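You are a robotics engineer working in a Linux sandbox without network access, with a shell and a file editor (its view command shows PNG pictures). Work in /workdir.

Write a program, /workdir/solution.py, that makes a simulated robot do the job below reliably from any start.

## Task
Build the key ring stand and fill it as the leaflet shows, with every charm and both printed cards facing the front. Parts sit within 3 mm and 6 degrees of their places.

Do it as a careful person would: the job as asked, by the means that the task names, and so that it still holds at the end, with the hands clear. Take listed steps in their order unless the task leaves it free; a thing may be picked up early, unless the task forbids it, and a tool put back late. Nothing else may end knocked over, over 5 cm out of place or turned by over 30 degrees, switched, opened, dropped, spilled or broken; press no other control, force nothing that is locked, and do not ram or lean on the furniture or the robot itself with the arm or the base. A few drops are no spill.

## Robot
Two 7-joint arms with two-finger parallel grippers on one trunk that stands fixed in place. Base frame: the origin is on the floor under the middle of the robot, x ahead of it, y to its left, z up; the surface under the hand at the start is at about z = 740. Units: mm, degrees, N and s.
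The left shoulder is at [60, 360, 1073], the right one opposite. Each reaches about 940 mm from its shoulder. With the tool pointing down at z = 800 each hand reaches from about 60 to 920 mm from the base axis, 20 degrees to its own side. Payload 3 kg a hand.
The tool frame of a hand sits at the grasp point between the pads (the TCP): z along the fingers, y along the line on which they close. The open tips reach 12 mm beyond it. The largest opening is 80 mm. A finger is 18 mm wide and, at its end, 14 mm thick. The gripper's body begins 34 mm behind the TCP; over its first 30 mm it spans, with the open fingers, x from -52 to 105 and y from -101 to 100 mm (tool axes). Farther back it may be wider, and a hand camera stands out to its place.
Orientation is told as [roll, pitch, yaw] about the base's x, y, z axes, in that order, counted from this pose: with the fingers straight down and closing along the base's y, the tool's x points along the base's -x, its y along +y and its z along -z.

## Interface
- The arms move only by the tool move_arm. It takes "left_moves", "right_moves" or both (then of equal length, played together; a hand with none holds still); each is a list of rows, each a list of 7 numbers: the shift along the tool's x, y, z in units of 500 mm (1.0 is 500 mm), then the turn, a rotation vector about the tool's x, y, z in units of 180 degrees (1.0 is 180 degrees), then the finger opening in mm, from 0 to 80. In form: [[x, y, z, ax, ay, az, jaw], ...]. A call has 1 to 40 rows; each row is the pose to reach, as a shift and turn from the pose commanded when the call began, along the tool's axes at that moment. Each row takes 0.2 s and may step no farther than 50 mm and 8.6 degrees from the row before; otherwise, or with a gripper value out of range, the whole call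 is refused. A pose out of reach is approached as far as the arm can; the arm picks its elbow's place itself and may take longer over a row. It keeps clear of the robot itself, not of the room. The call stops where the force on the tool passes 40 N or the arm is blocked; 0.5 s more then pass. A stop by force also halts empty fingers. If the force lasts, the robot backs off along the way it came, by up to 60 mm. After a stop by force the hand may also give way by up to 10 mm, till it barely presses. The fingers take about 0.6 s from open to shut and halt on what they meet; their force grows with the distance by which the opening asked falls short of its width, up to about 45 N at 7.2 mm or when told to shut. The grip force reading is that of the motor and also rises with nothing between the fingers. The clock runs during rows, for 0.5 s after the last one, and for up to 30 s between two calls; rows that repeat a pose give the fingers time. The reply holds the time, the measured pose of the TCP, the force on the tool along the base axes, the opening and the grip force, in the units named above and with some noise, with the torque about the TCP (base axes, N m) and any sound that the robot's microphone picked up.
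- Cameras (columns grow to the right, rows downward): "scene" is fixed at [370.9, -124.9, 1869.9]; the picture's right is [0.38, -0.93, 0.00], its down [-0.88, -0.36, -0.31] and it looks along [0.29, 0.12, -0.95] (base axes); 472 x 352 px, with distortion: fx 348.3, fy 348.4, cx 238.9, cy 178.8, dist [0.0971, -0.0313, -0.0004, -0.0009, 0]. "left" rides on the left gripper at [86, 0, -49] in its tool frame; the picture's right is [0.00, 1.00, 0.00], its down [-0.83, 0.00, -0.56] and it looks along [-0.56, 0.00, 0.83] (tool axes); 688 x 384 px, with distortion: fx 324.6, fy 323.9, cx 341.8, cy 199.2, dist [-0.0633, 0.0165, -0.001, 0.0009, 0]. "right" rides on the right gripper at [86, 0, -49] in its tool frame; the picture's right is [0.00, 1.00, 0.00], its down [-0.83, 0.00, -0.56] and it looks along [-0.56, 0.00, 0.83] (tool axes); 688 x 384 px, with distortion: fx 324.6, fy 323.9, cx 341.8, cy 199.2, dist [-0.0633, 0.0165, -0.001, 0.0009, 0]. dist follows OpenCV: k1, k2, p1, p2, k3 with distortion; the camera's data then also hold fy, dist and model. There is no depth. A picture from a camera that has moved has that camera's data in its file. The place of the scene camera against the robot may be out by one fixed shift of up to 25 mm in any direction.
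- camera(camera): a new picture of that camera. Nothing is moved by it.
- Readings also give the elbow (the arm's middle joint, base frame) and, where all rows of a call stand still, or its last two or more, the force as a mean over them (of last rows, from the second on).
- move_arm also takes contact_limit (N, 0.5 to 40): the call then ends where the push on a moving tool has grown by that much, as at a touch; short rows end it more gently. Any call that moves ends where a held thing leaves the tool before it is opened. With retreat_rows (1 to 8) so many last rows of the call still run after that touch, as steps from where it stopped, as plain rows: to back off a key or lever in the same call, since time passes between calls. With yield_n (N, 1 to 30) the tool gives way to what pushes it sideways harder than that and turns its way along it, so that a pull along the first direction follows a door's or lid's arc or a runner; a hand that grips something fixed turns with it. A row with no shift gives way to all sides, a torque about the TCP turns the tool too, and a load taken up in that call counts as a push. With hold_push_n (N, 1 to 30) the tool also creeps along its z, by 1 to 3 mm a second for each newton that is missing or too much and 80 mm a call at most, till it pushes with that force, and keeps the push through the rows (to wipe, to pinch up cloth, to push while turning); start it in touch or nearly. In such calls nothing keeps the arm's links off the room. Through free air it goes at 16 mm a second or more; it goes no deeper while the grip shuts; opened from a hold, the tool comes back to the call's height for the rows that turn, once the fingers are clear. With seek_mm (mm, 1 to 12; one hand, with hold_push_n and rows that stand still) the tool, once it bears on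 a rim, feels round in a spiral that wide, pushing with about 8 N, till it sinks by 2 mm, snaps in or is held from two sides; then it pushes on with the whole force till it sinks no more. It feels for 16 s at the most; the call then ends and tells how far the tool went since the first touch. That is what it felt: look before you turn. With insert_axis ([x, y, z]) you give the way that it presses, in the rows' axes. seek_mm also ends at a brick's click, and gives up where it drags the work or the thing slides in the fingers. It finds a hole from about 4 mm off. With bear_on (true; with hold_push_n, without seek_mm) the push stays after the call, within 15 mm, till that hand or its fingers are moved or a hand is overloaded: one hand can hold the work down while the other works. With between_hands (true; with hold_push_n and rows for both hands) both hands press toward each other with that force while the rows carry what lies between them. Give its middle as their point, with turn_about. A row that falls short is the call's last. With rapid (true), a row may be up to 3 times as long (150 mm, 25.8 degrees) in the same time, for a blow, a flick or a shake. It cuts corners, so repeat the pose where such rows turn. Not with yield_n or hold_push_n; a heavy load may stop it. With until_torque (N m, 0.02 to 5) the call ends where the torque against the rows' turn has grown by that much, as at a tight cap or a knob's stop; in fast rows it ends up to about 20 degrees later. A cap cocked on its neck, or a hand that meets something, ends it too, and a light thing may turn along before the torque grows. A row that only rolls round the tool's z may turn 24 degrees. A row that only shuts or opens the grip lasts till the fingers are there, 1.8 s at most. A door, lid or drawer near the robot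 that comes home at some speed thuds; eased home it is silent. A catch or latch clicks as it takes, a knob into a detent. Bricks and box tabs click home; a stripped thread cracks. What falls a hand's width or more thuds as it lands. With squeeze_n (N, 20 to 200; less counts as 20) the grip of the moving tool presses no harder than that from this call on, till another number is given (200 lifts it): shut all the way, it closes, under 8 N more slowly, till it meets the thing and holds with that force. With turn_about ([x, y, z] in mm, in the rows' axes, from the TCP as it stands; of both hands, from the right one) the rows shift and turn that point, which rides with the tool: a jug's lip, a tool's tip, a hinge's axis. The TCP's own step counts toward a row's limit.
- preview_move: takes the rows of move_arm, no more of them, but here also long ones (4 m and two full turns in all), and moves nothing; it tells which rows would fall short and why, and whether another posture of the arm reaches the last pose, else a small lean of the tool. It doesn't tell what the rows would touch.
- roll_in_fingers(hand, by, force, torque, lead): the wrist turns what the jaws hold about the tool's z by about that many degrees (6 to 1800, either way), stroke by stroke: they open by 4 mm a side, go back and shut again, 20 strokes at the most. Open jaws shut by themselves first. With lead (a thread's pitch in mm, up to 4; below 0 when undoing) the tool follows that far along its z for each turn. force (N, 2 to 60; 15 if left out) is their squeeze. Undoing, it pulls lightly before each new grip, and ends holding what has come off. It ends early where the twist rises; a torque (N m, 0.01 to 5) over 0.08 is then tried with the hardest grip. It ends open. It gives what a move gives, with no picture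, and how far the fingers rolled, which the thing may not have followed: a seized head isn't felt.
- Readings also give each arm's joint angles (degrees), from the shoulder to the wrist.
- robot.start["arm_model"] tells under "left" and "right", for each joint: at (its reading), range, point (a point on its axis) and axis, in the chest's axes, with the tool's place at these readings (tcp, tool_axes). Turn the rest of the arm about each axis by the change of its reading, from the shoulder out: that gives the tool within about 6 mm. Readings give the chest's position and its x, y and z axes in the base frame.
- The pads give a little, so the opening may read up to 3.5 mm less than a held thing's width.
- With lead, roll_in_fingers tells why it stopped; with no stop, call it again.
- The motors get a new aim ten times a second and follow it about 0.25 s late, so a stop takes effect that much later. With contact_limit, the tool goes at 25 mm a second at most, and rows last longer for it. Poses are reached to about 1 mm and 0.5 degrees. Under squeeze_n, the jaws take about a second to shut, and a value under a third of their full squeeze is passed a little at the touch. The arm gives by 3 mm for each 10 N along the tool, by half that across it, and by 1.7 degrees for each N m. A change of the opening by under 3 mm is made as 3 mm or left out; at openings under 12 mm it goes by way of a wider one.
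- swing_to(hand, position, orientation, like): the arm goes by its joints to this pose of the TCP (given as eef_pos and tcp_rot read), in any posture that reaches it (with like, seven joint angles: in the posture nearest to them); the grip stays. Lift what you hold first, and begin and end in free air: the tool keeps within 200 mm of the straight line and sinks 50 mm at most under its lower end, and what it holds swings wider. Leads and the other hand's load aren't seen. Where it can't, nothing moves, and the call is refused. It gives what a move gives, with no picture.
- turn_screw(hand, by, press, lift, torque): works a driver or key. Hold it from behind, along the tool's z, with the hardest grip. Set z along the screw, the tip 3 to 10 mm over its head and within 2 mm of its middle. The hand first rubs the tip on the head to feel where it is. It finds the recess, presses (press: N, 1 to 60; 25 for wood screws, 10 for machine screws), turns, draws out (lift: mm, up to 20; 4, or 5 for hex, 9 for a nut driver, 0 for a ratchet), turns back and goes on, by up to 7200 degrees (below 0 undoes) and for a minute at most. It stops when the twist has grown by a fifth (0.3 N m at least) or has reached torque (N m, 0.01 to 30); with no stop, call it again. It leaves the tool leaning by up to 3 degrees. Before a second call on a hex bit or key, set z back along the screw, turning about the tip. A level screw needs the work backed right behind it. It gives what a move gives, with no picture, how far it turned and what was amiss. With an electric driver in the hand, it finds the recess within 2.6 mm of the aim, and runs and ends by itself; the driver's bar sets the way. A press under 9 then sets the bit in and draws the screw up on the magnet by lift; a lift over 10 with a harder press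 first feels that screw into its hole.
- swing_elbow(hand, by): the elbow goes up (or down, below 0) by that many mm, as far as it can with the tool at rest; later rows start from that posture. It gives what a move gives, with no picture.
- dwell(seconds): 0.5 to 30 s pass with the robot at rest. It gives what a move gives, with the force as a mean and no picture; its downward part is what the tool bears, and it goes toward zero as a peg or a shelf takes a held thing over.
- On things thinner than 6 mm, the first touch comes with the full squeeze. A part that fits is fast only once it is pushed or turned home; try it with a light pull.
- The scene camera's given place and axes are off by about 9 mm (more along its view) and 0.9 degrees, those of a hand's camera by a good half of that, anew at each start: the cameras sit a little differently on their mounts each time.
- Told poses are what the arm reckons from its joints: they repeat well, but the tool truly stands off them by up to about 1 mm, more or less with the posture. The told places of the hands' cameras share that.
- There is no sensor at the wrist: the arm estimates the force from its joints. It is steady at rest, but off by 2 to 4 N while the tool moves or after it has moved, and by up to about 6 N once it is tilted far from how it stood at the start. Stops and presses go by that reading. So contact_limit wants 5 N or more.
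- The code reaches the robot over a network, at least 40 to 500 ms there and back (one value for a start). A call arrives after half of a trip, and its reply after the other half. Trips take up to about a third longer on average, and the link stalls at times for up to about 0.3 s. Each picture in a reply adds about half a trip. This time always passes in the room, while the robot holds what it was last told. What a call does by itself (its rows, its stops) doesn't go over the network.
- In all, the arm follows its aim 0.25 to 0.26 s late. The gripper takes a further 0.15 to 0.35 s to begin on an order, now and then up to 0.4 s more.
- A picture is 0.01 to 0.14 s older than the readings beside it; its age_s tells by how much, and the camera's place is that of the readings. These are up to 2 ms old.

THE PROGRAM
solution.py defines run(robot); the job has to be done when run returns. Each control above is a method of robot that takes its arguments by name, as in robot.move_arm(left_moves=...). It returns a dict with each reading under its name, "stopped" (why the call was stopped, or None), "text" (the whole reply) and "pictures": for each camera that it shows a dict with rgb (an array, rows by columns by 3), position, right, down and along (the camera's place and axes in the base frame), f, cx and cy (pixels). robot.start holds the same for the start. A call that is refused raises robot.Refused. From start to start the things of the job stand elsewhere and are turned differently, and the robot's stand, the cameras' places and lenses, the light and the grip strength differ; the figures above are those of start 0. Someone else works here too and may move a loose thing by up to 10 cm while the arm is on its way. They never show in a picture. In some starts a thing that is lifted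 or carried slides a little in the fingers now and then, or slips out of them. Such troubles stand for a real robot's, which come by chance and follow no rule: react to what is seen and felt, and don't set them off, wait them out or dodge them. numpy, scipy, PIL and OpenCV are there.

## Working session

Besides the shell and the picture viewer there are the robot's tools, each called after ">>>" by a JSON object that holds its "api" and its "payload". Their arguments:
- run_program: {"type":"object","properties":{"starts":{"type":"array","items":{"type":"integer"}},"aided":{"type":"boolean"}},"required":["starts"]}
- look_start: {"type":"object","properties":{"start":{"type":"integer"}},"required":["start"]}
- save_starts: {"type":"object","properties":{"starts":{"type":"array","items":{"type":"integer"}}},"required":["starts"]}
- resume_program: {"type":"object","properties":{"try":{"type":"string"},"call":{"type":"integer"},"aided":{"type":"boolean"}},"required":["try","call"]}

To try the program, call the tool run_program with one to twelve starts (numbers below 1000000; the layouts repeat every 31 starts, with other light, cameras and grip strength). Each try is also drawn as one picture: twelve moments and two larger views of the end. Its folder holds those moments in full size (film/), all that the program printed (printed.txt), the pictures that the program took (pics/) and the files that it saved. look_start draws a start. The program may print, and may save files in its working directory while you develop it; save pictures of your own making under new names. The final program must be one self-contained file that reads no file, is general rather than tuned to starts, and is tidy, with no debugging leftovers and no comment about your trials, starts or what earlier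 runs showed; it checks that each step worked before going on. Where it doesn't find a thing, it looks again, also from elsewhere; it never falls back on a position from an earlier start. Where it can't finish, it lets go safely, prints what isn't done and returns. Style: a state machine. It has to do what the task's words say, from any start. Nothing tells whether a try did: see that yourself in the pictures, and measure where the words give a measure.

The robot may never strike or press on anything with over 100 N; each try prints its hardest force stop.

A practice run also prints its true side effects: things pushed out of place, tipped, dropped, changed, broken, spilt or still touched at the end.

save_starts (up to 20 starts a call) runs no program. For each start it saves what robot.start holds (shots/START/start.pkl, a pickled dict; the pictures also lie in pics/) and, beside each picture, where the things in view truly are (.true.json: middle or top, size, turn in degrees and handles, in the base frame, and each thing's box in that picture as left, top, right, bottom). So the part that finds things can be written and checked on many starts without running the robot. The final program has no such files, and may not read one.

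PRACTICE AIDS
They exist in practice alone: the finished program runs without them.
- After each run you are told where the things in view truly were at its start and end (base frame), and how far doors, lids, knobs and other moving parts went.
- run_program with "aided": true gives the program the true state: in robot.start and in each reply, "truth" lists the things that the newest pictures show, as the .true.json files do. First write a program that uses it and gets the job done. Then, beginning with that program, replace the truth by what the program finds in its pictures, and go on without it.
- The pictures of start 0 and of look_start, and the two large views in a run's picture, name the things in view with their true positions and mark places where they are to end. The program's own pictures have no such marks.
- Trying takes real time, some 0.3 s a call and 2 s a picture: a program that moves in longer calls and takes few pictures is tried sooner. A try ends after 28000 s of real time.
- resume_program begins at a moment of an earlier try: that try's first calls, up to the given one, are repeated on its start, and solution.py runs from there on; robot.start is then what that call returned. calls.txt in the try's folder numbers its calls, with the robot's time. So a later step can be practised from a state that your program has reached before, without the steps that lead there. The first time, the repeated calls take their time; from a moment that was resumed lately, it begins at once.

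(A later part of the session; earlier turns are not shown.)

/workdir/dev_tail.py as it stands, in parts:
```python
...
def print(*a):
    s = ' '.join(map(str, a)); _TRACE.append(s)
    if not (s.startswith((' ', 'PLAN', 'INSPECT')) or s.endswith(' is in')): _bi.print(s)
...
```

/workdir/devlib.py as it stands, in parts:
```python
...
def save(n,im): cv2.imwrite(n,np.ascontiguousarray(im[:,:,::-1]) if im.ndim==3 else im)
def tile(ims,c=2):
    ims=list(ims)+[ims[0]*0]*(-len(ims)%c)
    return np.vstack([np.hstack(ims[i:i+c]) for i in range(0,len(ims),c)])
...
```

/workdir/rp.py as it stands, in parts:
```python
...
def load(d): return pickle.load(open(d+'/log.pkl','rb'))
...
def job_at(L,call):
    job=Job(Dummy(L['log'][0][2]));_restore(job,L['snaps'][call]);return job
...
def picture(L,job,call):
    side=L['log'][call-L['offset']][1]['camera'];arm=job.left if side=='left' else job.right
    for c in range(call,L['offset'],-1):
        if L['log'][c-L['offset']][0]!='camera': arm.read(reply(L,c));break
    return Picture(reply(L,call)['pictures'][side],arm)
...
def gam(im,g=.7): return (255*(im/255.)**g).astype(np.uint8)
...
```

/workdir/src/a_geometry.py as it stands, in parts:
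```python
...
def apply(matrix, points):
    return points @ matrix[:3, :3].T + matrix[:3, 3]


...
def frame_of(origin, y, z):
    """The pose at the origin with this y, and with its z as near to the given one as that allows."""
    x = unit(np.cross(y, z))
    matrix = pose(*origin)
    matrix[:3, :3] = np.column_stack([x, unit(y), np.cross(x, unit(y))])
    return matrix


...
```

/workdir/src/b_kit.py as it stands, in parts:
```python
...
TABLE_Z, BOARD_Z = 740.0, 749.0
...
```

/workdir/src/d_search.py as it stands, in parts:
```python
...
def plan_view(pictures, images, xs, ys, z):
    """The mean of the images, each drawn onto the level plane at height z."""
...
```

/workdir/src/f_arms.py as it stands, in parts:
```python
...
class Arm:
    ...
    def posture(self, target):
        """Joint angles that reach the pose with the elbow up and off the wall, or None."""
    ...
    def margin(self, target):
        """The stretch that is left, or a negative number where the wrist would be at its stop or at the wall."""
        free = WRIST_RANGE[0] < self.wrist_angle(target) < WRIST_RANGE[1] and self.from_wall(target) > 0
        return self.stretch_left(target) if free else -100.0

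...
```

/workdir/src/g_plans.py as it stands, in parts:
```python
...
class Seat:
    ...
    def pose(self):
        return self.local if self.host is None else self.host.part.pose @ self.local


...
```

```bash
cd /workdir && ls runs/023_start68 runs/023_start68/film; for s in 68 73 64 69 79; do grep -n -A6 "left the tool;" runs/023_start$s/trace.txt | grep -v "fit\|support" | cut -c1-160 | head -8; grep PLAN runs/023_start$s/trace.txt | tail -2; done; python - <<'E'
import cv2,glob,numpy as np
ims=[cv2.imread(sorted(glob.glob(f'/workdir/runs/023_start{s}/film/*'))[-1]) for s in (68,73,64,69)]
print([i.shape for i in ims])
E
```

```text
runs/023_start68:
calls.txt
film
film.png
log.pkl
pics
printed.txt
solution.py
trace.txt

runs/023_start68/film:
00_0s.png
01_24s.png
02_72s.png
03_97s.png
04_126s.png
05_180s.png
06_228s.png
07_316s.png
08_393s.png
09_487s.png
10_677s.png
11_722s.png
302:    #151 230s move l n16 [814.8 340.4 980.8] e [ 66.4 330.9 -27.9  -0.3  -0.2   2.2] F [ 0.2 -0.2  1.3] gap 0.0 28.2 stopped in row 5 (left hand): the held 
303:set_in: stopped in row 5 (left hand): the held thing left the tool; the commanded pose is now the measured one
304-  [recover]
305-    #152 233s move l n13 [ 774.9  340.5 1030. ] e [ 0.1  0.1  0.   0.  -0.1  0.1] F [0.7 0.1 2.1] gap 14.0 0.1 
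306-    #153 234s dwel l n0 [ 774.9  340.6 1030.3] e [ 0.1  0.2  0.3  0.  -0.1  0. ] F [0.6 0.2 2.2] gap 14.0 0.0 
307-    #154 cam left
308-    #155 238s move l n13 [ 774.6  340.4 1029.8] e [-0.2  0.  -0.2  0.2  0.1 -0.1] F [1.1 0.2 2.2] gap 14.0 0.1 
309-    #156 239s dwel l n0 [ 774.6  340.4 1029.9] e [-0.2  0.  -0.1  0.2  0.1  0.1] F [1.  0.  2.3] gap 14.0 0.1 
PLAN @433 left yellow -> yellow key ring in row 3 [  0.  11.  52.   0. -90.]
PLAN @450 left yellow -> yellow key ring in row 2 [  0.  11.  52.   0. -90.]
319:    #160 289s move l n16 [ 804.   286.6 1029.4] e [ 60.3 276.2  20.5  -0.   -0.3   0.7] F [ 0.7  0.6 -0.1] gap 0.0 32.1 stopped in row 8 (left hand): the he
320:set_in: stopped in row 8 (left hand): the held thing left the tool; the commanded pose is now the measured one
321-  [recover]
322-    #161 293s move l n13 [ 763.8  286.8 1030. ] e [-0.2  0.2  0.  -0.   0.1  0.2] F [ 1.  -0.4 -0.1] gap 13.9 0.2 
323-    #162 294s dwel l n0 [ 763.8  286.5 1030. ] e [-0.2 -0.1  0.   0.   0.1  0. ] F [ 1.4 -0.2 -0.5] gap 13.9 0.1 
324-    #163 cam left
325-    #164 298s move l n13 [ 763.8  286.7 1030. ] e [-0.2  0.1  0.   0.1 -0.1 -0.2] F [ 0.3 -1.2  1.2] gap 13.9 0.0 
326-    #165 300s dwel l n0 [ 763.8  286.7 1030.1] e [-0.2  0.1  0.1  0.1 -0.1 -0. ] F [ 0.3 -1.1  1.4] gap 13.9 0.0 
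PLAN @426 left yellow -> yellow key ring in row 3 [  0.  11.  52.   0. -90.]
PLAN @443 left yellow -> yellow key ring in row 2 [  0.  11.  52.   0. -90.]
189:    #98 143s move l n11 [ 559.  -226.2  858.6] e [ -82.7 -222.9   39.    -0.1   -0.1    6.6] F [-0.8  0.3 -1.3] gap 0.0 32.0 stopped in row 4 (left hand): t
190:set_in: stopped in row 4 (left hand): the held thing left the tool; the commanded pose is now the measured one
191-  [recover]
192-    #99 147s move l n12 [ 518.9 -226.6 1030.2] e [-0.1 -0.4  0.2 -0.1 -0.1  0.1] F [ 0.2  0.2 -0.7] gap 14.1 0.0 
193-    #100 148s dwel l n0 [ 519.1 -226.5 1029.8] e [ 0.1 -0.3 -0.2  0.   0.   0. ] F [ 0.6  0.  -0.9] gap 14.1 0.0 
194-    #101 cam left
195-    #102 151s move l n12 [ 640.1  240.  1060.2] e [ 0.1  0.   0.2 -0.2  0.   0. ] F [ 0.9 -0.9 -0.9] gap 14.1 0.1 
196-    #103 153s swin l n0 [ 439.9  345.4 1059.9] e [-200.1  105.4   -0.1    0.    -0.2    0.2] F [0.  0.3 0.1] gap 14.1 0.0 
PLAN @72 right side -> left side [-2.  0. 40.  0.  0.]
PLAN @89 left rail -> rail 1 [  0.   0.  -6.   0. -90.]
290:    #143 261s move r n35 [ 628.3 -221.3  927.6] e [ -32.1 -110.7   80.     0.4    0.3 -178.1] F [-0.7  0.1 -0.5] gap 0.0 20.7 stopped in row 4 (right hand):
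291:set_in: stopped in row 4 (right hand): the held thing left the tool; the commanded pose is now the measured one
292-  [recover]
293-    #144 265s move r n13 [ 588.6 -221.  1030.4] e [0.3 0.3 0.4 0.1 0.1 0.1] F [-0.3  0.1 -1.8] gap 13.9 0.0 
294-    #145 266s dwel r n0 [ 588.6 -221.  1030.5] e [0.3 0.3 0.5 0.1 0.  0. ] F [-0.4 -0.2 -1.6] gap 13.9 0.0 
295-    #146 cam right
296-    #147 271s move r n13 [ 588.1 -221.3 1029.5] e [-0.2  0.  -0.5  0.1 -0.2  0.2] F [-0.1  0.4 -1.2] gap 13.9 0.1 
297-    #148 272s dwel r n0 [ 588.1 -221.4 1029.5] e [-0.2 -0.1 -0.5  0.1 -0.2 -0. ] F [ 0.   0.4 -1.2] gap 13.9 0.0 
PLAN @119 right rail -> rail 1 [ 0.  0. -6.  0. 90.]
PLAN @136 right rail -> rail 2 [   0. -104.   -6.    0.   90.]
260:    #130 191s move r n4 [ 735.1 -430.6  789.2] e [ 0.1 -0.8 -0.2 -0.1 -0.1  0.1] F [ 0.8  1.4 -1.2] gap 0.0 22.8 stopped in row 4 (right hand): the held thi
261:take: stopped in row 4 (right hand): the held thing left the tool; the commanded pose is now the measured one
262-  [recover]
263-    #131 194s move r n13 [ 694.8 -430.8 1030.3] e [-0.3 -0.2  0.3 -0.1  0.2 -0.2] F [ 0.   0.4 -1.3] gap 14.0 0.1 
264-    #132 196s dwel r n0 [ 695.4 -430.4 1029.9] e [ 0.3  0.2 -0.1 -0.1  0.3 -0.1] F [-0.4  0.8 -1. ] gap 14.0 0.1 
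265-    #133 cam right
266-    #134 199s move r n13 [ 695.5 -430.5 1030.2] e [0.4 0.1 0.2 0.2 0.  0.4] F [ 0.4 -0.1 -0.2] gap 14.0 0.2 
267-    #135 200s dwel r n0 [ 695.6 -430.5 1030.2] e [ 0.5  0.1  0.2  0.2 -0.1  0.2] F [0.3 0.  0.2] gap 14.0 0.0 
PLAN @107 right rail -> rail 2 [   0. -104.   -6.    0.   90.]
PLAN @124 right rail -> rail 3 [   0. -104.   -6.    0.   90.]
[(400, 640, 3), (400, 640, 3), (400, 640, 3), (400, 640, 3)]
```

```bash
cd /workdir && python - <<'E'
from rp import *
ims=[]
for s,c in ((68,154),(73,163),(64,101),(69,146)):
    L=load(f'runs/023_start{s}');r=L['log'][c][2];ims.append(gam(list(r['pictures'].values())[0]['rgb']))
save('v/p.png',tile(ims,2))
E
```

```text
(no output)
```

View /workdir/v/p.png

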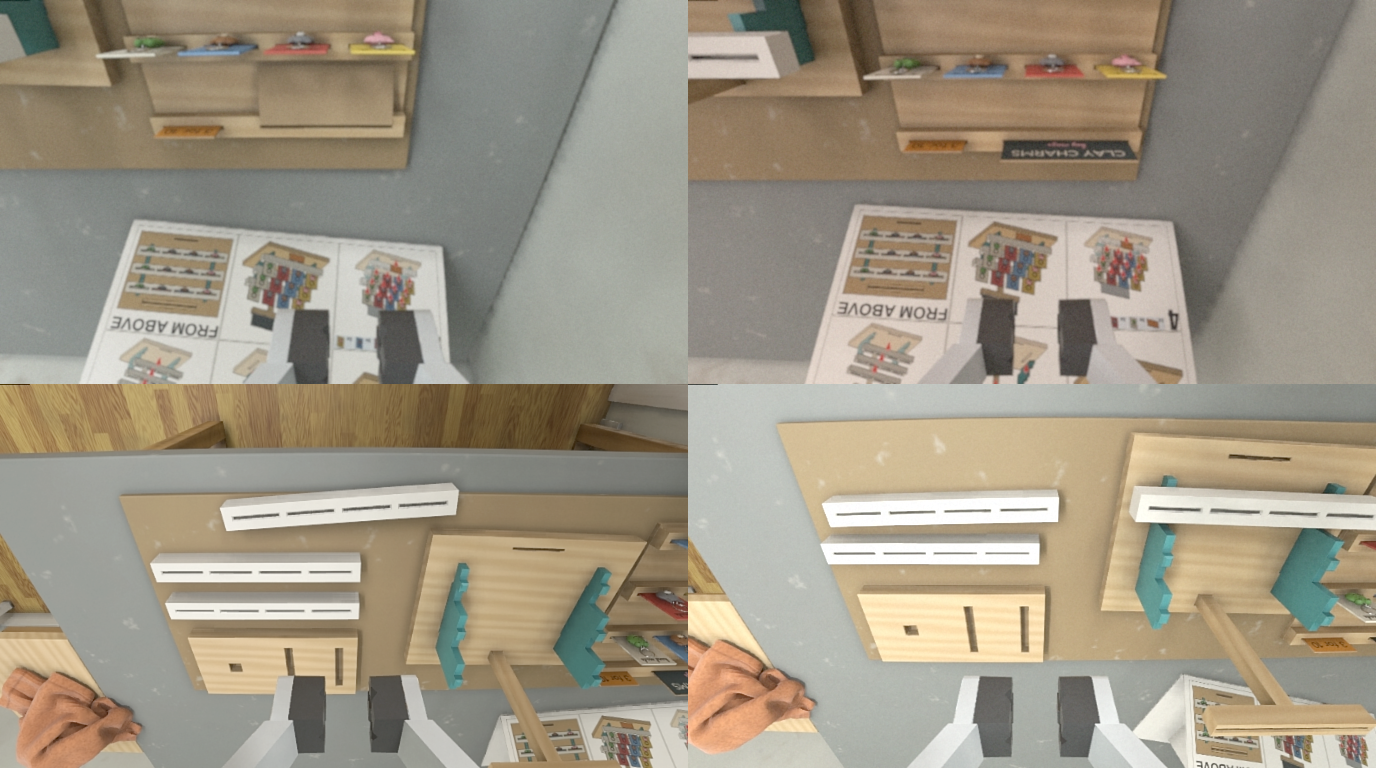

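```bash
cd /workdir && cat > t37.py <<'E'
from rp import *
ims=[]
for d in sys.argv[1:]:
    L=load(d);job=job_at(L,min(L['snaps']));P=[]
    for c in range(1,min(L['snaps'])+1):
        if L['log'][c][0]=='camera': P.append(picture(L,job,c))
    xs,ys=np.arange(430,1000,1.0),np.arange(-100,680,1.0)
    Q=[p for p in P if p.arm.side=='left']
    im=np.dstack([plan_view(Q,[p.rgb[...,k] for p in Q],xs,ys,TABLE_Z) for k in range(3)])
    im=gam((im*1.15).clip(0,255))
    for x in range(450,1000,50): im[x-430,::6]=(255,0,0)
    for y in range(-100,680,50): im[::6,y+100]=(0,0,255)
    c=apply(job.board.pose,np.array([[-165,439,0],[165,439,0]]));print(d,job.rack.pose[:3,3],c.round(),job.left.wall)
    ims.append(im[:,::-1])
save('v/p.png',tile(ims,2))
E
python t37.py runs/028_start109 runs/023_start65 runs/023_start79 runs/028_start105
```

```text
runs/028_start109 [701.58 271.21 768.14] [[544. 410. 749.]
 [874. 411. 749.]] 576.2068042672207
runs/023_start65 [752.1  220.17 768.15] [[594. 359. 749.]
 [924. 359. 749.]] 525.1743894534261
runs/023_start79 [752.73 269.44 768.39] [[596. 409. 749.]
 [926. 408. 749.]] 574.4383667603722
runs/028_start105 [702.06 219.79 768.59] [[544. 359. 749.]
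 [874. 359. 749.]] 524.7911223493774
```

View /workdir/v/p.png

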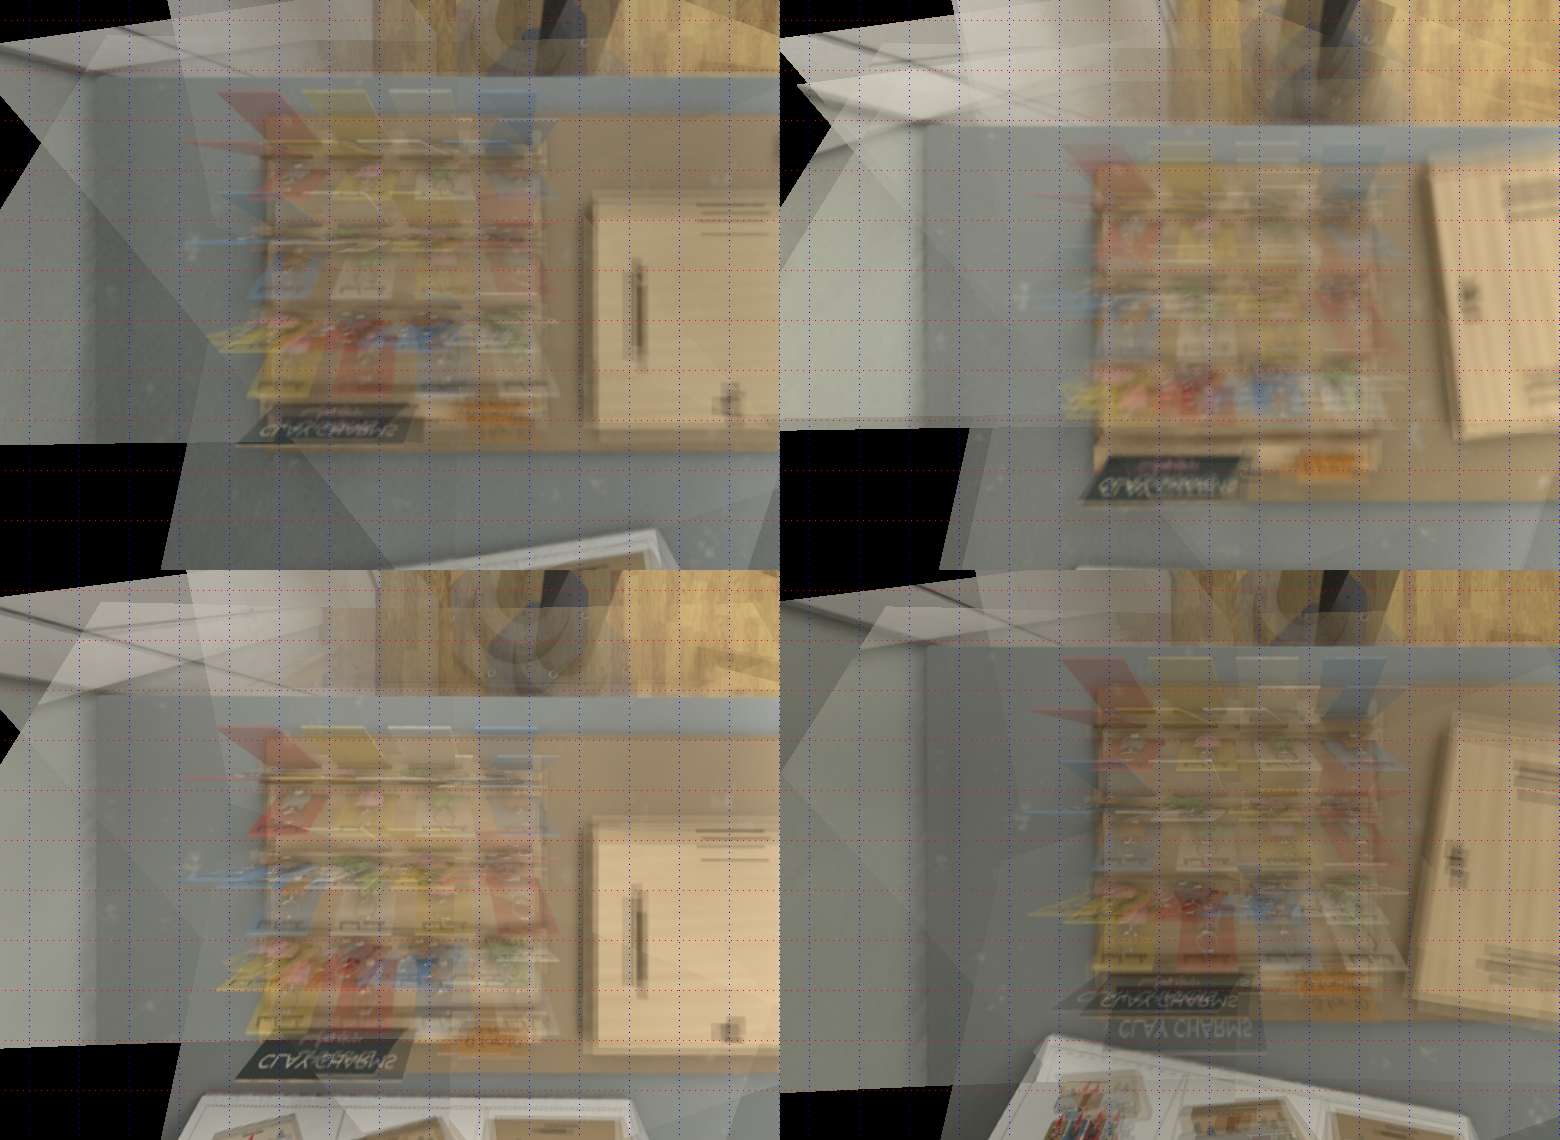

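```bash
cd /workdir && cat > t38.py <<'E'
from rp import *
L=load('runs/028_start109');job=job_at(L,164);a=job.left
print(a.model['range'].T)
for x,y in ((495,465),(495,250),(495,0),(545,415),(495,515)):
  print(x,y)
  for down in (0,20,38):
    row=[]
    for az in (-60,-30,0,20,40,60,75):
        z=np.array([np.cos(np.radians(az))*np.cos(np.radians(down)),np.sin(np.radians(az))*np.cos(np.radians(down)),-np.sin(np.radians(down))])
        s=''
        for flip in (1,-1):
            yy=np.cross(np.cross(z,[0,0,flip]),z);T=frame_of(np.array([x,y,741.]),yy,z);q=a.posture(T)
            s+=' %s'%('--------------' if q is None else '%4d%4d%5d%s'%(q[4],q[5],q[6],'*' if a.margin(T)>0 else ' '))
        row.append(f'{az}:'+s)
    print('  ',down,' |'.join(row))
E
python t38.py
```

```text
[[-164.  -99. -164.    6. -164.  -33. -209.]
 [ 164.   99.  164.  174.  164.  179.  119.]]
495 465
   0 -60:  119 137  103   119 137  -76  |-30:  143 125  105   143 125  -74  |0: -------------- -------------- |20: -148 100  110* -141  95  -62* |40: -124  89  105* -122  86  -73* |60: -104  86   95* -101  82  -84* |75:  -85  82   88*  -85  82  -91*
   20 -60:  106 107  102   106 107  -77  |-30:  132  94  105   132  94  -74  |0: -------------- -------------- |20: -------------- -155  65  -57* |40: -138  69   95* -138  69  -84* |60: -112  66   89* -111  65  -90* |75:  -92  65   83*  -92  64  -96*
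   38 -60: --------------   98  78  -73  |-30: --------------  126  65  -69  |0: -------------- -------------- |20: -------------- -------------- |40: -143  41   93* -143  41  -86* |60: -114  41   83* -114  41  -96* |75:  -94  44   77*  -94  44 -102*
495 250
   0 -60:  117 105   90   117 105  -89* |-30:  152 106   85*  152 106  -94* |0: -140  97  107* -141  97  -72* |20: -118  90  100* -117  88  -79* |40:  -97  87   91*  -96  87  -88* |60:  -76  88   82*  -75  87  -97* |75:  -61  91   76*  -61  91 -103*
   20 -60:  118  76   95   118  76  -84* |-30:  155  75   88*  155  75  -91* |0: -155  73   96* -155  73  -83* |20: -128  69   92* -130  72  -90* |40: -105  71   85* -104  70  -94* |60:  -80  71   79*  -80  71 -100* |75:  -64  74   75*  -65  75 -103*
   38 -60: --------------  117  49  -79* |-30: -------------- -------------- |0: -------------- -------------- |20: -133  48   81* -133  48  -97* |40: -107  50   77* -107  50 -102* |60:  -81  52   74*  -81  52 -105* |75:  -66  58   72*  -65  57 -108*
495 0
   0 -60:  134  76   76*  135  77 -103* |-30: -------------- -------------- |0: -120  84   86* -121  85  -93* |20:  -97  85   77*  -98  86 -102* |40:  -77  91   68*  -75  90 -111* |60:  -58 101   60*  -57 101 -119* |75:  -45 112   54*  -47 113 -124*
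   20 -60:  145  52   80   147  56  -93* |-30: -------------- -------------- |0: -126  67   76* -125  66 -102* |20:  -99  68   71*  -98  68 -108* |40:  -75  74   66*  -74  73 -113* |60:  -56  85   62*  -55  84 -117* |75:  -44  95   61*  -43  94 -119*
   38 -60: --------------  148  33  -82* |-30: -------------- -------------- |0: -122  47   64* -122  46 -114* |20:  -96  51   63*  -97  53 -116* |40:  -72  58   60*  -73  59 -118* |60:  -52  67   60*  -52  67 -119* |75:  -41  76   62*  -42  76 -117*
545 415
   0 -60:  118 125  104   118 125  -75  |-30:  145 113  103   145 113  -76  |0: -------------- -------------- |20: -141  90  108* -141  90  -71* |40: -119  84   98* -119  83  -80* |60:  -97  82   88*  -96  81  -91* |75:  -80  82   80*  -79  81  -99*
   20 -60:  108  96  105   108  96  -74  |-30:  137  83  105   137  83  -74  |0: -------------- -------------- |20: -155  66   99* -155  66  -80* |40: -130  66   89* -130  66  -91* |60: -103  63   82* -102  63  -97* |75:  -83  64   76*  -83  64 -103*
   38 -60: --------------  100  69  -69  |-30: --------------  131  55  -69  |0: -------------- -------------- |20: -------------- -------------- |40: -132  40   83* -132  40  -96* |60: -104  45   74* -104  45 -105* |75:  -85  49   70*  -85  48 -109*
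495 515
   0 -60:  129 147  110   129 147  -69  |-30:  144 129  110   146 130  -67  |0: -------------- -------------- |20: -------------- -155 101  -66  |40: -130  88  108  -130  88  -71  |60: -108  82   98  -108  82  -81  |75:  -92  80   90   -91  80  -89 
   20 -60:  109 118  104   109 118  -75  |-30:  131 101  110   131 101  -69  |0: -------------- -------------- |20: -------------- -155  59  -32  |40: -145  66  100  -145  66  -79  |60: -118  63   91  -118  63  -88  |75:  -99  63   84   -99  63  -95 
   38 -60: --------------   98  87  -73  |-30: --------------  122  72  -66  |0:  153  53  110   154  55  -65  |20: -------------- -------------- |40: -152  38  100  -152  38  -79  |60: -122  36   88  -122  36  -91  |75:  -99  38   79   -99  38 -100 
```

```bash
cd /workdir && wc -l src/* && cat src/a_geometry.py src/b_kit.py
```

```text
   176 src/a_geometry.py
    97 src/b_kit.py
   180 src/c_vision.py
   146 src/d_search.py
   161 src/e_stray.py
   168 src/f_arms.py
   420 src/g_plans.py
   684 src/j_job.py
  2032 total
"""Builds the key ring stand and fills it in the order of the leaflet.

The hand cameras are calibrated on the kit, and every part is measured by fitting its edges just
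before it is taken and just before it is set in. Units: mm, degrees; poses are 4 x 4 matrices.
"""
import itertools
from dataclasses import dataclass, replace
from enum import Enum
from functools import cache, cached_property

import cv2
import numpy as np
from scipy.ndimage import gaussian_filter1d
from scipy.optimize import least_squares, linear_sum_assignment
from scipy.spatial import KDTree
from scipy.spatial.transform import Rotation


# ------------------------------------------------------------------------------------ geometry

def pose(x=0.0, y=0.0, z=0.0, roll=0.0, pitch=0.0, yaw=0.0):
    matrix = np.eye(4)
    matrix[:3, :3] = Rotation.from_euler("xyz", [roll, pitch, yaw], degrees=True).as_matrix()
    matrix[:3, 3] = x, y, z
    return matrix


def from_vector(vector):
    """The pose made of a shift and a rotation vector."""
    matrix = pose(*vector[:3])
    matrix[:3, :3] = Rotation.from_rotvec(vector[3:], degrees=True).as_matrix()
    return matrix


def to_vector(matrix):
    return np.r_[matrix[:3, 3], Rotation.from_matrix(matrix[:3, :3]).as_rotvec(degrees=True)]


inv = np.linalg.inv
ENDLESS = 1e6
DOWNWARD = np.diag([-1.0, 1.0, -1.0, 1.0])


def tool(x=0.0, y=0.0, z=0.0, roll=0.0, pitch=0.0, yaw=0.0):
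    """A pose of the tool, counted from fingers straight down."""
    return pose(x, y, z, roll, pitch, yaw) @ DOWNWARD


def raised(matrix, by):
    return pose(z=by) @ matrix


def apply(matrix, points):
    return points @ matrix[:3, :3].T + matrix[:3, 3]


def heading(matrix):
    return np.degrees(np.arctan2(matrix[1, 0], matrix[0, 0]))


def tilt(matrix):
    return np.degrees(np.arccos(np.clip(matrix[2, 2], -1, 1)))


def angle_between(first, second):
    return np.linalg.norm(to_vector(inv(first) @ second)[3:])


def distance_between(first, second):
    return np.linalg.norm((first - second)[:3, 3])


def wrapped(angle):
    return (angle + 180) % 360 - 180


def unit(vectors):
    return vectors / (np.linalg.norm(vectors, axis=-1, keepdims=True) + 1e-12)


def frame_of(origin, y, z):
    """The pose at the origin with this y, and with its z as near to the given one as that allows."""
    x = unit(np.cross(y, z))
    matrix = pose(*origin)
    matrix[:3, :3] = np.column_stack([x, unit(y), np.cross(x, unit(y))])
    return matrix


def box(x, y, z):
    """Low and high corner of a box; a single number is a half width about zero."""
    return np.array([(-span, span) if np.isscalar(span) else span for span in (x, y, z)], float).T


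class Solids:
    """A set of boxes in the base frame, for tests of sight and of clearance."""

    def __init__(self, placed_boxes):
        frames = np.array([frame for frame, boxes in placed_boxes for _ in boxes]).reshape(-1, 4, 4)
        corners = np.array([b for _, boxes in placed_boxes for b in boxes]).reshape(-1, 2, 3)
        self.axes = frames[:, :3, :3]
        self.half = (corners[:, 1] - corners[:, 0]) / 2
        self.centre = np.einsum("nij,nj->ni", self.axes, corners.mean(1)) + frames[:, :3, 3]
        self.extent = np.einsum("nij,nj->ni", np.abs(self.axes), self.half)

    def hide(self, points, eye):
        """Which of the points cannot be seen from the eye."""
        start = np.einsum("nji,nj->ni", self.axes, eye - self.centre)
        rays = np.einsum("nji,pj->pni", self.axes, points - eye, optimize=True) + 1e-9
        middle, spread = -start / rays, self.half / np.abs(rays)
        enter, leave = (middle - spread).max(2), (middle + spread).min(2)
        return ((enter < leave) & (enter < 1) & (enter > 0)).any(1)

    def clearances(self, other):
        """For each box a lower bound of its distance from the other set; below zero in overlap."""
        def gaps(ways, a, b):
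            return (np.abs(ways @ (other.centre[b] - self.centre[a])[..., None])
                    - np.abs(ways @ self.axes[a]) @ self.half[a, :, None]
                    - np.abs(ways @ other.axes[b]) @ other.half[b, :, None]).max((1, 2))

        apart = (np.abs(other.centre - self.centre[:, None]) - other.extent - self.extent[:, None]).max(2)
        a, b = np.nonzero(apart < 25)
        mine, theirs = np.swapaxes(self.axes[a], 1, 2), np.swapaxes(other.axes[b], 1, 2)
        across = unit(np.cross(mine[:, :, None], theirs[:, None]).reshape(-1, 9, 3) + 1e-6)
        apart[a, b] = np.maximum(apart[a, b], gaps(np.hstack([mine, theirs, across]), a, b))
        return apart.min(1, initial=np.inf)


class Shape:
    """A rigid thing made of boxes less holes, with points strung along its sharp edges.

    Holes open at its top, some by way of a wider mouth. Lumps take up room and block the view.
    Neither mouths nor lumps have edges worth measuring.
    """

    def __init__(self, boxes, holes=(), mouths=(), lumps=(), spacing=3.0):
        self.boxes, self.hollows, self.bulk = list(boxes), [*holes, *mouths], [*boxes, *lumps]
        strands = [self._strand(corners, axis, ends, spacing, is_hole)
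                   for group, is_hole in ((boxes, False), (holes, True))
                   for corners in group for axis in range(3)
                   for ends in itertools.product((0, 1), repeat=2)]
        self.points, self.along, self.normals, self.widths = map(np.concatenate, zip(*strands))
        self.middle = (self.points.min(0) + self.points.max(0)) / 2
        self.strand = np.repeat(np.arange(len(strands)), [len(strand[0]) for strand in strands])
        self.lookouts = self.points + 0.1 * self.normals.sum(1)
        self.lookouts[self.widths[:, 0] == ENDLESS, 2] = max(high[2] for _, high in boxes) + 0.1

    def contains(self, points):
        def within(group):
            return sum((((points > low) & (points < high)).all(-1) for low, high in group), False)
        return (within(self.boxes) > 0) & (within(self.hollows) == 0)

    def coincide(self, first, second, within):
        """Whether the shape's edges lie in the same places in both poses, be it turned over or not."""
        return KDTree(self.points).query(apply(inv(first) @ second, self.points))[0].max() < within

    def _strand(self, corners, axis, ends, spacing, is_hole):
        """Points of one box edge, its direction, and the normals and widths of its two faces."""
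        across = [k for k in range(3) if k != axis]
        low, high = corners[:, axis]
        count = max(3, int((high - low) / spacing))
        points = np.zeros((count, 3))
        points[:, axis] = low + (np.arange(count) + 1) / (count + 1) * (high - low)
        points[:, across] = corners[ends, across]
        sides = np.array(list(itertools.product((-1, 1), repeat=2)))[:, :, None] * np.eye(3)[across]
        filled = self.contains(points[:, None] + 0.05 * sides.sum(1))
        sharp = filled.sum(1) == 1
        points, inward = points[sharp], sides[filled[sharp].argmax(1)]
        widths = np.full((len(points), 2), ENDLESS)
        if not is_hole:
            steps = np.arange(0.25, 40, 0.5)[:, None]
            for face in (0, 1):
                line = (points + 0.05 * inward[:, face])[:, None] + steps * inward[:, None, 1 - face]
                widths[:, face] = 0.5 * np.cumprod(self.contains(line), axis=1).sum(1)
        return points, np.tile(np.eye(3)[axis], (len(points), 1)), -inward, widths


# ------------------------------------------------------------------------------------- the kit
# The frame of the stand lies in the middle of the base's top, x to the back and y to the left.
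# A part has its origin where it meets the rim of its seat; a rail has it on its top.

TABLE_Z, BOARD_Z = 740.0, 749.0
DECK_Z = BOARD_Z + 20          # top of the base and of the parts holder
SEAT_DEPTH = 12.0              # of every slot and hole
STEPS = ((-48.0, 14.0), (0.0, 42.0), (48.0, 70.0))     # x and height, from the front
COLUMNS = {"yellow": 85.5, "blue": 28.5, "red": -28.5, "white": -85.5}
CARD_COLOURS = {"yellow": (0.50, 0.41, 0.09), "blue": (0.21, 0.33, 0.46),
                "red": (0.66, 0.18, 0.16), "white": (0.36, 0.34, 0.30)}
RACK_TOP = BOARD_Z + 19
RACK_ROWS = (-112.5, -37.5, 37.5, 112.5)
RACK_COLUMNS = (-96.0, -32.0, 32.0, 96.0)


def slot(x, y, across, along, heights=(-SEAT_DEPTH, 0)):
    return box((x - across / 2, x + across / 2), (y - along / 2, y + along / 2), heights)


BOARD = Shape([box(165, 439, (TABLE_Z - BOARD_Z, 0))], spacing=2.0)     # the whole kit is laid out on it
BASE = Shape([box(102, 125, (-20, 0))],
             [slot(0, 85, 81, 10), slot(0, -85, 81, 10), slot(82, 0, 17, 17), slot(-88, 0, 3.2, 61.5)])
BASE_FEET = np.array(list(itertools.product((-82.0, 82.0), (-105.0, 105.0), [-20.0])))
SIDE = Shape([box(40, 4.5, (-SEAT_DEPTH, 0))]
             + [box((max(x - 24, -68), min(x + 24, 68)), 4.5, (0, top)) for x, top in STEPS]
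             + [box((x - 6, x + 6), 4.5, (top, top + 7)) for x, top in STEPS]
             + [box((x - 4, x + 4), 2.5, (top + 7, top + 9)) for x, top in STEPS], spacing=2.0)
POST = Shape([box(8, 8, (-10, 158)), box(8, 68, (158, 176))], [slot(0, 0, 2.8, 131, (164, 174.5))],
             [slot(0, 0, 5.4, 134, (174.5, 176))], lumps=[box(6, 6, (-SEAT_DEPTH, -10))], spacing=2.0)
RAIL = Shape([box(13, 120, (-24, 0))], [slot(0, y, 2.8, 47, (-SEAT_DEPTH, -1.5)) for y in COLUMNS.values()],
             [slot(0, y, 5.2, 50, (-1.5, 0)) for y in COLUMNS.values()])
SIGN = Shape([box(1, 65, (-SEAT_DEPTH, 43))], spacing=2.0)
PRICE_CARD = Shape([box(1, 30, (-SEAT_DEPTH, 24))], spacing=2.0)
KEY_RING = Shape([box(1, 23, (-SEAT_DEPTH, 54))], spacing=2.0,
                 lumps=[box((-10, -1), 11, (4, 26)), box((-4, -1), 9, (26, 41))])
CARDS = {SIGN: (55, 22, 34), PRICE_CARD: (24, 6, 17), KEY_RING: (18, 43, 51)}     # half width and heights of the print
HOLDER = Shape([box(60, 115, (-20, 0))], [slot(0, 90, 81, 10), slot(0, 20, 81, 10), slot(0, -60, 17, 17)])
RACK_SLOTS = [(RACK_ROWS[3], 50, 131.5), (RACK_ROWS[3], -85, 61.5),
              *((x, y, 47.5) for x in RACK_ROWS[:3] for y in RACK_COLUMNS)]
RACK = Shape([box((x - 11, x + 11), 128, (-19, 0)) for x in RACK_ROWS] + [box(112.5, 128, (-19, -13))],
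             [slot(x, y, 3.2, length, (-10, 0)) for x, y, length in RACK_SLOTS])


def tipped(lean):
    """Tips a part forward about its foot."""
    return pose(z=-SEAT_DEPTH, pitch=-lean) @ pose(z=SEAT_DEPTH)


class Part:
    """A thing that lies loose (no carrier), sits in another thing, or is held by an arm."""

    def __init__(self, name, shape, local, carrier=None, lean=0.0):
        self.name, self.shape = name, shape
        self.origin = None     # the seat or place that it was last taken from
        self.put(local, carrier, lean)

    def put(self, local, carrier, lean=0.0, fallen=False):
        """lean is how far the part tips forward in its slot until the fingers right it."""
        self.local, self.carrier, self.lean, self.fallen = local @ tipped(lean), carrier, lean, fallen

    @property
    def upright(self):
        return self.pose @ tipped(-self.lean)

    @property
    def pose(self):
        return self.local if self.carrier is None else self.carrier.pose @ self.local

    @property
    def middle(self):
        return apply(self.pose, self.shape.middle)

    @property
    def held(self):
        return self.carrier is not None and self.carrier.shape is None

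    def rides_on(self, other):
        carrier = self.carrier
        return self is other or carrier is other or (isinstance(carrier, Part) and carrier.rides_on(other))

    @property
    def root(self):
        return self.carrier.root if isinstance(self.carrier, Part) else self


def hand_boxes(gap):
    """The room that a hand takes up, in its tool frame."""
    half = gap / 2
    fingers = [box(width, sorted((side * half, side * (half + thickness))), height)
               for side in (-1, 1)
               for width, thickness, height in ((9, 14, (-7, 12)), (10.5, 20, (-19, -7)), (10.5, 24, (-34, -19)))]
    return [*fingers, box(19, 101, (-107, -34)), box((-52, -30), 17, (-80, -44)),
            box((76, 106), 14, (-80, -49)), box((19, 91), 9, (-100, -62)),
            box(44, 44, (-260, -108)), box(26, (-90, 101), (-150, -107))]
```

```bash
cd /workdir && cat src/f_arms.py
```

```text
# ---------------------------------------------------------------------------------------- arms

FAST, CAREFUL, SLOW, CREEP = 45.0, 20.0, 8.0, 2.5     # mm a row
ROW_TURN = 8.0                                        # degrees a row
ARM_SPAN, WRIST_BEHIND, WRIST_ASIDE = 719.0, 207.0, 88.0
WRIST_RANGE = (-200.0, 110.0)
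HAND_RADIUS = 106.0
REST_JOINTS = [0, -29, 0, 149, 0, 60, 0]


class Trouble(Exception):
    """Something did not go as planned; the state machine decides what comes next."""


class Stopped(Trouble):
    """A move was cut short."""


class Arm:
    """One arm: its readings, the pose it was last told, and what it can reach."""

    def __init__(self, robot, side):
        start = robot.start
        self.robot, self.side, self.sign = robot, side, 1 if side == "left" else -1
        self.model = {key: np.array(value, float) for key, value in start["arm_model"][side].items()}
        self.chest = pose(*start["chest position"])
        self.shoulder = apply(self.chest, self.model["point"][1])
        self.read(start)
        self.aim, self.jaw = self.pose, float(np.clip(self.gap, 0, 80))
        self.mount = inv(self.pose) @ told_pose(start["pictures"][side])
        self.grasp = Part("grasp", None, np.eye(4), self)     # carries the held part as it slides
        self.rest = tool(440, 345 * self.sign, 1060)
        self.wall = 530.0                                     # y of the wall at the table's left end

    def read(self, reply):
        self.pose = tool(*reply[f"{self.side}_eef_pos"], *reply[f"{self.side}_tcp_rot"])
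        self.gap = reply[f"{self.side}_finger_gap"]
        self.force = np.array(reply[f"{self.side}_wrist_force"])
        self.joints = reply[f"{self.side}_joint angles"]

    def fingers(self):
        """Where the fingers may block a view."""
        return self.pose, [corners + [[-1.5], [1.5]] for corners in hand_boxes(self.gap)[:6]]

    def look(self, *watched):
        """Lets the arms come to rest and takes a picture; later moves count from where they truly stand."""
        reply = self.robot.dwell(seconds=0.5)
        for arm in (self, *watched):
            arm.read(reply)
            arm.aim = arm.pose
        return Picture(self.robot.camera(camera=self.side)["pictures"][self.side], self, watched)

    def posed(self, angles):
        """The pose of the tool and the place of the elbow at these joint angles."""
        model, frames = self.model, [self.chest]
        turns = Rotation.from_rotvec(model["axis"] * (angles - model["at"])[:, None], degrees=True).as_matrix()
        for turn, point in zip(turns, model["point"]):
            frames.append(frames[-1] @ np.r_[np.c_[turn, point - turn @ point], [[0, 0, 0, 1]]])
        return frames[-1] @ frame_of(model["tcp"], *model["tool_axes"][1:]), apply(frames[3], model["point"][3])

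    def posture(self, target):
        """Joint angles that reach the pose with the elbow up and off the wall, or None."""
        def misfit(angles):
            hand, elbow = self.posed(angles)
            return np.r_[to_vector(inv(target) @ hand) * [1, 1, 1, 3, 3, 3],
                         max(self.sign * elbow[1] - 330, 0) / 20, (angles - REST_JOINTS)[:6] / 50]

        limits = self.model["range"].T + [[8], [-8]]
        guess = np.clip([*REST_JOINTS[:6], self.wrist_angle(target)], limits[0] + 1, limits[1] - 1)
        result = least_squares(misfit, guess, bounds=limits, max_nfev=40, ftol=1e-3)
        return result.x if np.abs(result.fun[:7]).max() < 1.5 else None

    def swing(self, target):
        """Goes to the pose by the joints; tells whether there is such a way."""
        turns = Rotation.from_matrix((target @ DOWNWARD)[:3, :3]).as_euler("xyz", degrees=True)
        posture = self.posture(target)
        if posture is None:
            return False
        try:
            reply = self.robot.swing_to(hand=self.side, position=target[:3, 3].tolist(),
                                        orientation=turns.tolist(), like=posture.tolist())
        except self.robot.Refused:
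            return False
        self.read(reply)
        self.aim = self.pose
        if reply["stopped"]:
            raise Stopped(reply["stopped"])
        return True

    def stretch_left(self, target):
        """By how many mm the arm could still stretch at this pose."""
        axis = target[:3, 2]
        away = target[:3, 3] - WRIST_BEHIND * axis - self.shoulder
        return ARM_SPAN - np.linalg.norm(away - WRIST_ASIDE * unit(away - (away @ axis) * axis))

    def wrist_angle(self, target):
        """About what the last joint reads at this pose, with the elbow up."""
        forearm = unit(target[:3, 3] - WRIST_BEHIND * target[:3, 2] - self.shoulder) - [0, 0, 0.55]
        x, y, _ = forearm @ target[:3, :3]
        return wrapped(45 - self.sign * np.degrees(np.arctan2(y, -x))) - 45

    def margin(self, target):
        """The stretch that is left, or a negative number where the wrist would be at its stop or at the wall."""
        free = WRIST_RANGE[0] < self.wrist_angle(target) < WRIST_RANGE[1] and self.from_wall(target) > 0
        return self.stretch_left(target) if free else -100.0

    def from_wall(self, target):
        return self.wall - HAND_RADIUS - target[1, 3] + min(WRIST_BEHIND * target[1, 2], 0)

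    def within_reach(self, target):
        """The pose itself, or one drawn toward the shoulder as far as is needed."""
        target = pose(y=min(self.from_wall(target), 0)) @ target
        inward = unit((self.shoulder - target[:3, 3]) * [1, 1, 0])
        while self.stretch_left(target) < 4 and (self.shoulder - target[:3, 3]) @ inward > 300:
            target = pose(*(3 * inward)) @ target
        return target

    def _coordinates(self, target):
        """Place, lean and twist of a pose, with the twist counted the way that the wrist can turn."""
        hinge = np.cross([0, 0, -1], target[:3, 2])
        lean = unit(hinge) * np.degrees(np.arctan2(np.linalg.norm(hinge), -target[2, 2]))
        twist = heading(from_vector(np.r_[0, 0, 0, -lean]) @ target @ DOWNWARD)
        dx, dy, _ = target[:3, 3] - self.shoulder
        rough = np.degrees(np.arctan2(dy, dx)) + self.sign * self.wrist_angle(target)
        return np.r_[target[:3, 3], lean[:2], rough + wrapped(twist - rough)]

    def between(self, start, end, step):
        """Poses from start (not included) to end, a step apart, and half that at either end."""
        first, last = self._coordinates(start), self._coordinates(end)
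        change = last - first
        if abs(wrapped(change[5])) < 40:
            change[5] = wrapped(change[5])
        turn = np.linalg.norm(change[3:5]) + abs(change[5])
        count = int(np.ceil(max(np.linalg.norm(change[:3]) / step, turn / ROW_TURN, 1e-3)))
        shares = np.r_[(np.arange(count) + 0.5) / count, 1] if count > 1 else [1]
        return [from_vector(np.r_[c[:5], 0]) @ tool(yaw=c[5]) for c in first + np.outer(shares, change)]

    def path(self, *legs):
        """The rows' poses for legs of (goal, step)."""
        poses = [self.aim]
        for goal, step in legs:
            poses += self.between(poses[-1], goal, step)
        return poses[1:]

    def move(self, *legs, jaw=None):
        self.jaw = self.jaw if jaw is None else jaw
        drive({self: self.path(*legs) or [self.aim]})


def drive(paths):
    """Plays the arms' paths together, and raises Stopped where they are not followed to the end."""
    robot, length = next(iter(paths)).robot, max(map(len, paths.values()))
    for first in range(0, length, 40):
        moves, ends = {}, {}
        for arm, path in paths.items():
            targets = [path[min(k, len(path) - 1)] for k in range(first, min(first + 40, length))]
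            steps = [to_vector(inv(arm.aim) @ target) / np.repeat([500, 180], 3) for target in targets]
            moves[f"{arm.side}_moves"] = [[*map(float, step), float(arm.jaw)] for step in steps]
            ends[arm] = targets[-1]
        reply = robot.move_arm(**moves)
        reason = reply["stopped"] or ("out of reach" if "out of reach" in reply["text"] else None)
        for arm in paths:
            arm.read(reply)
            arm.aim = arm.pose if reason else ends[arm]
        if reason:
            raise Stopped(reason)
```

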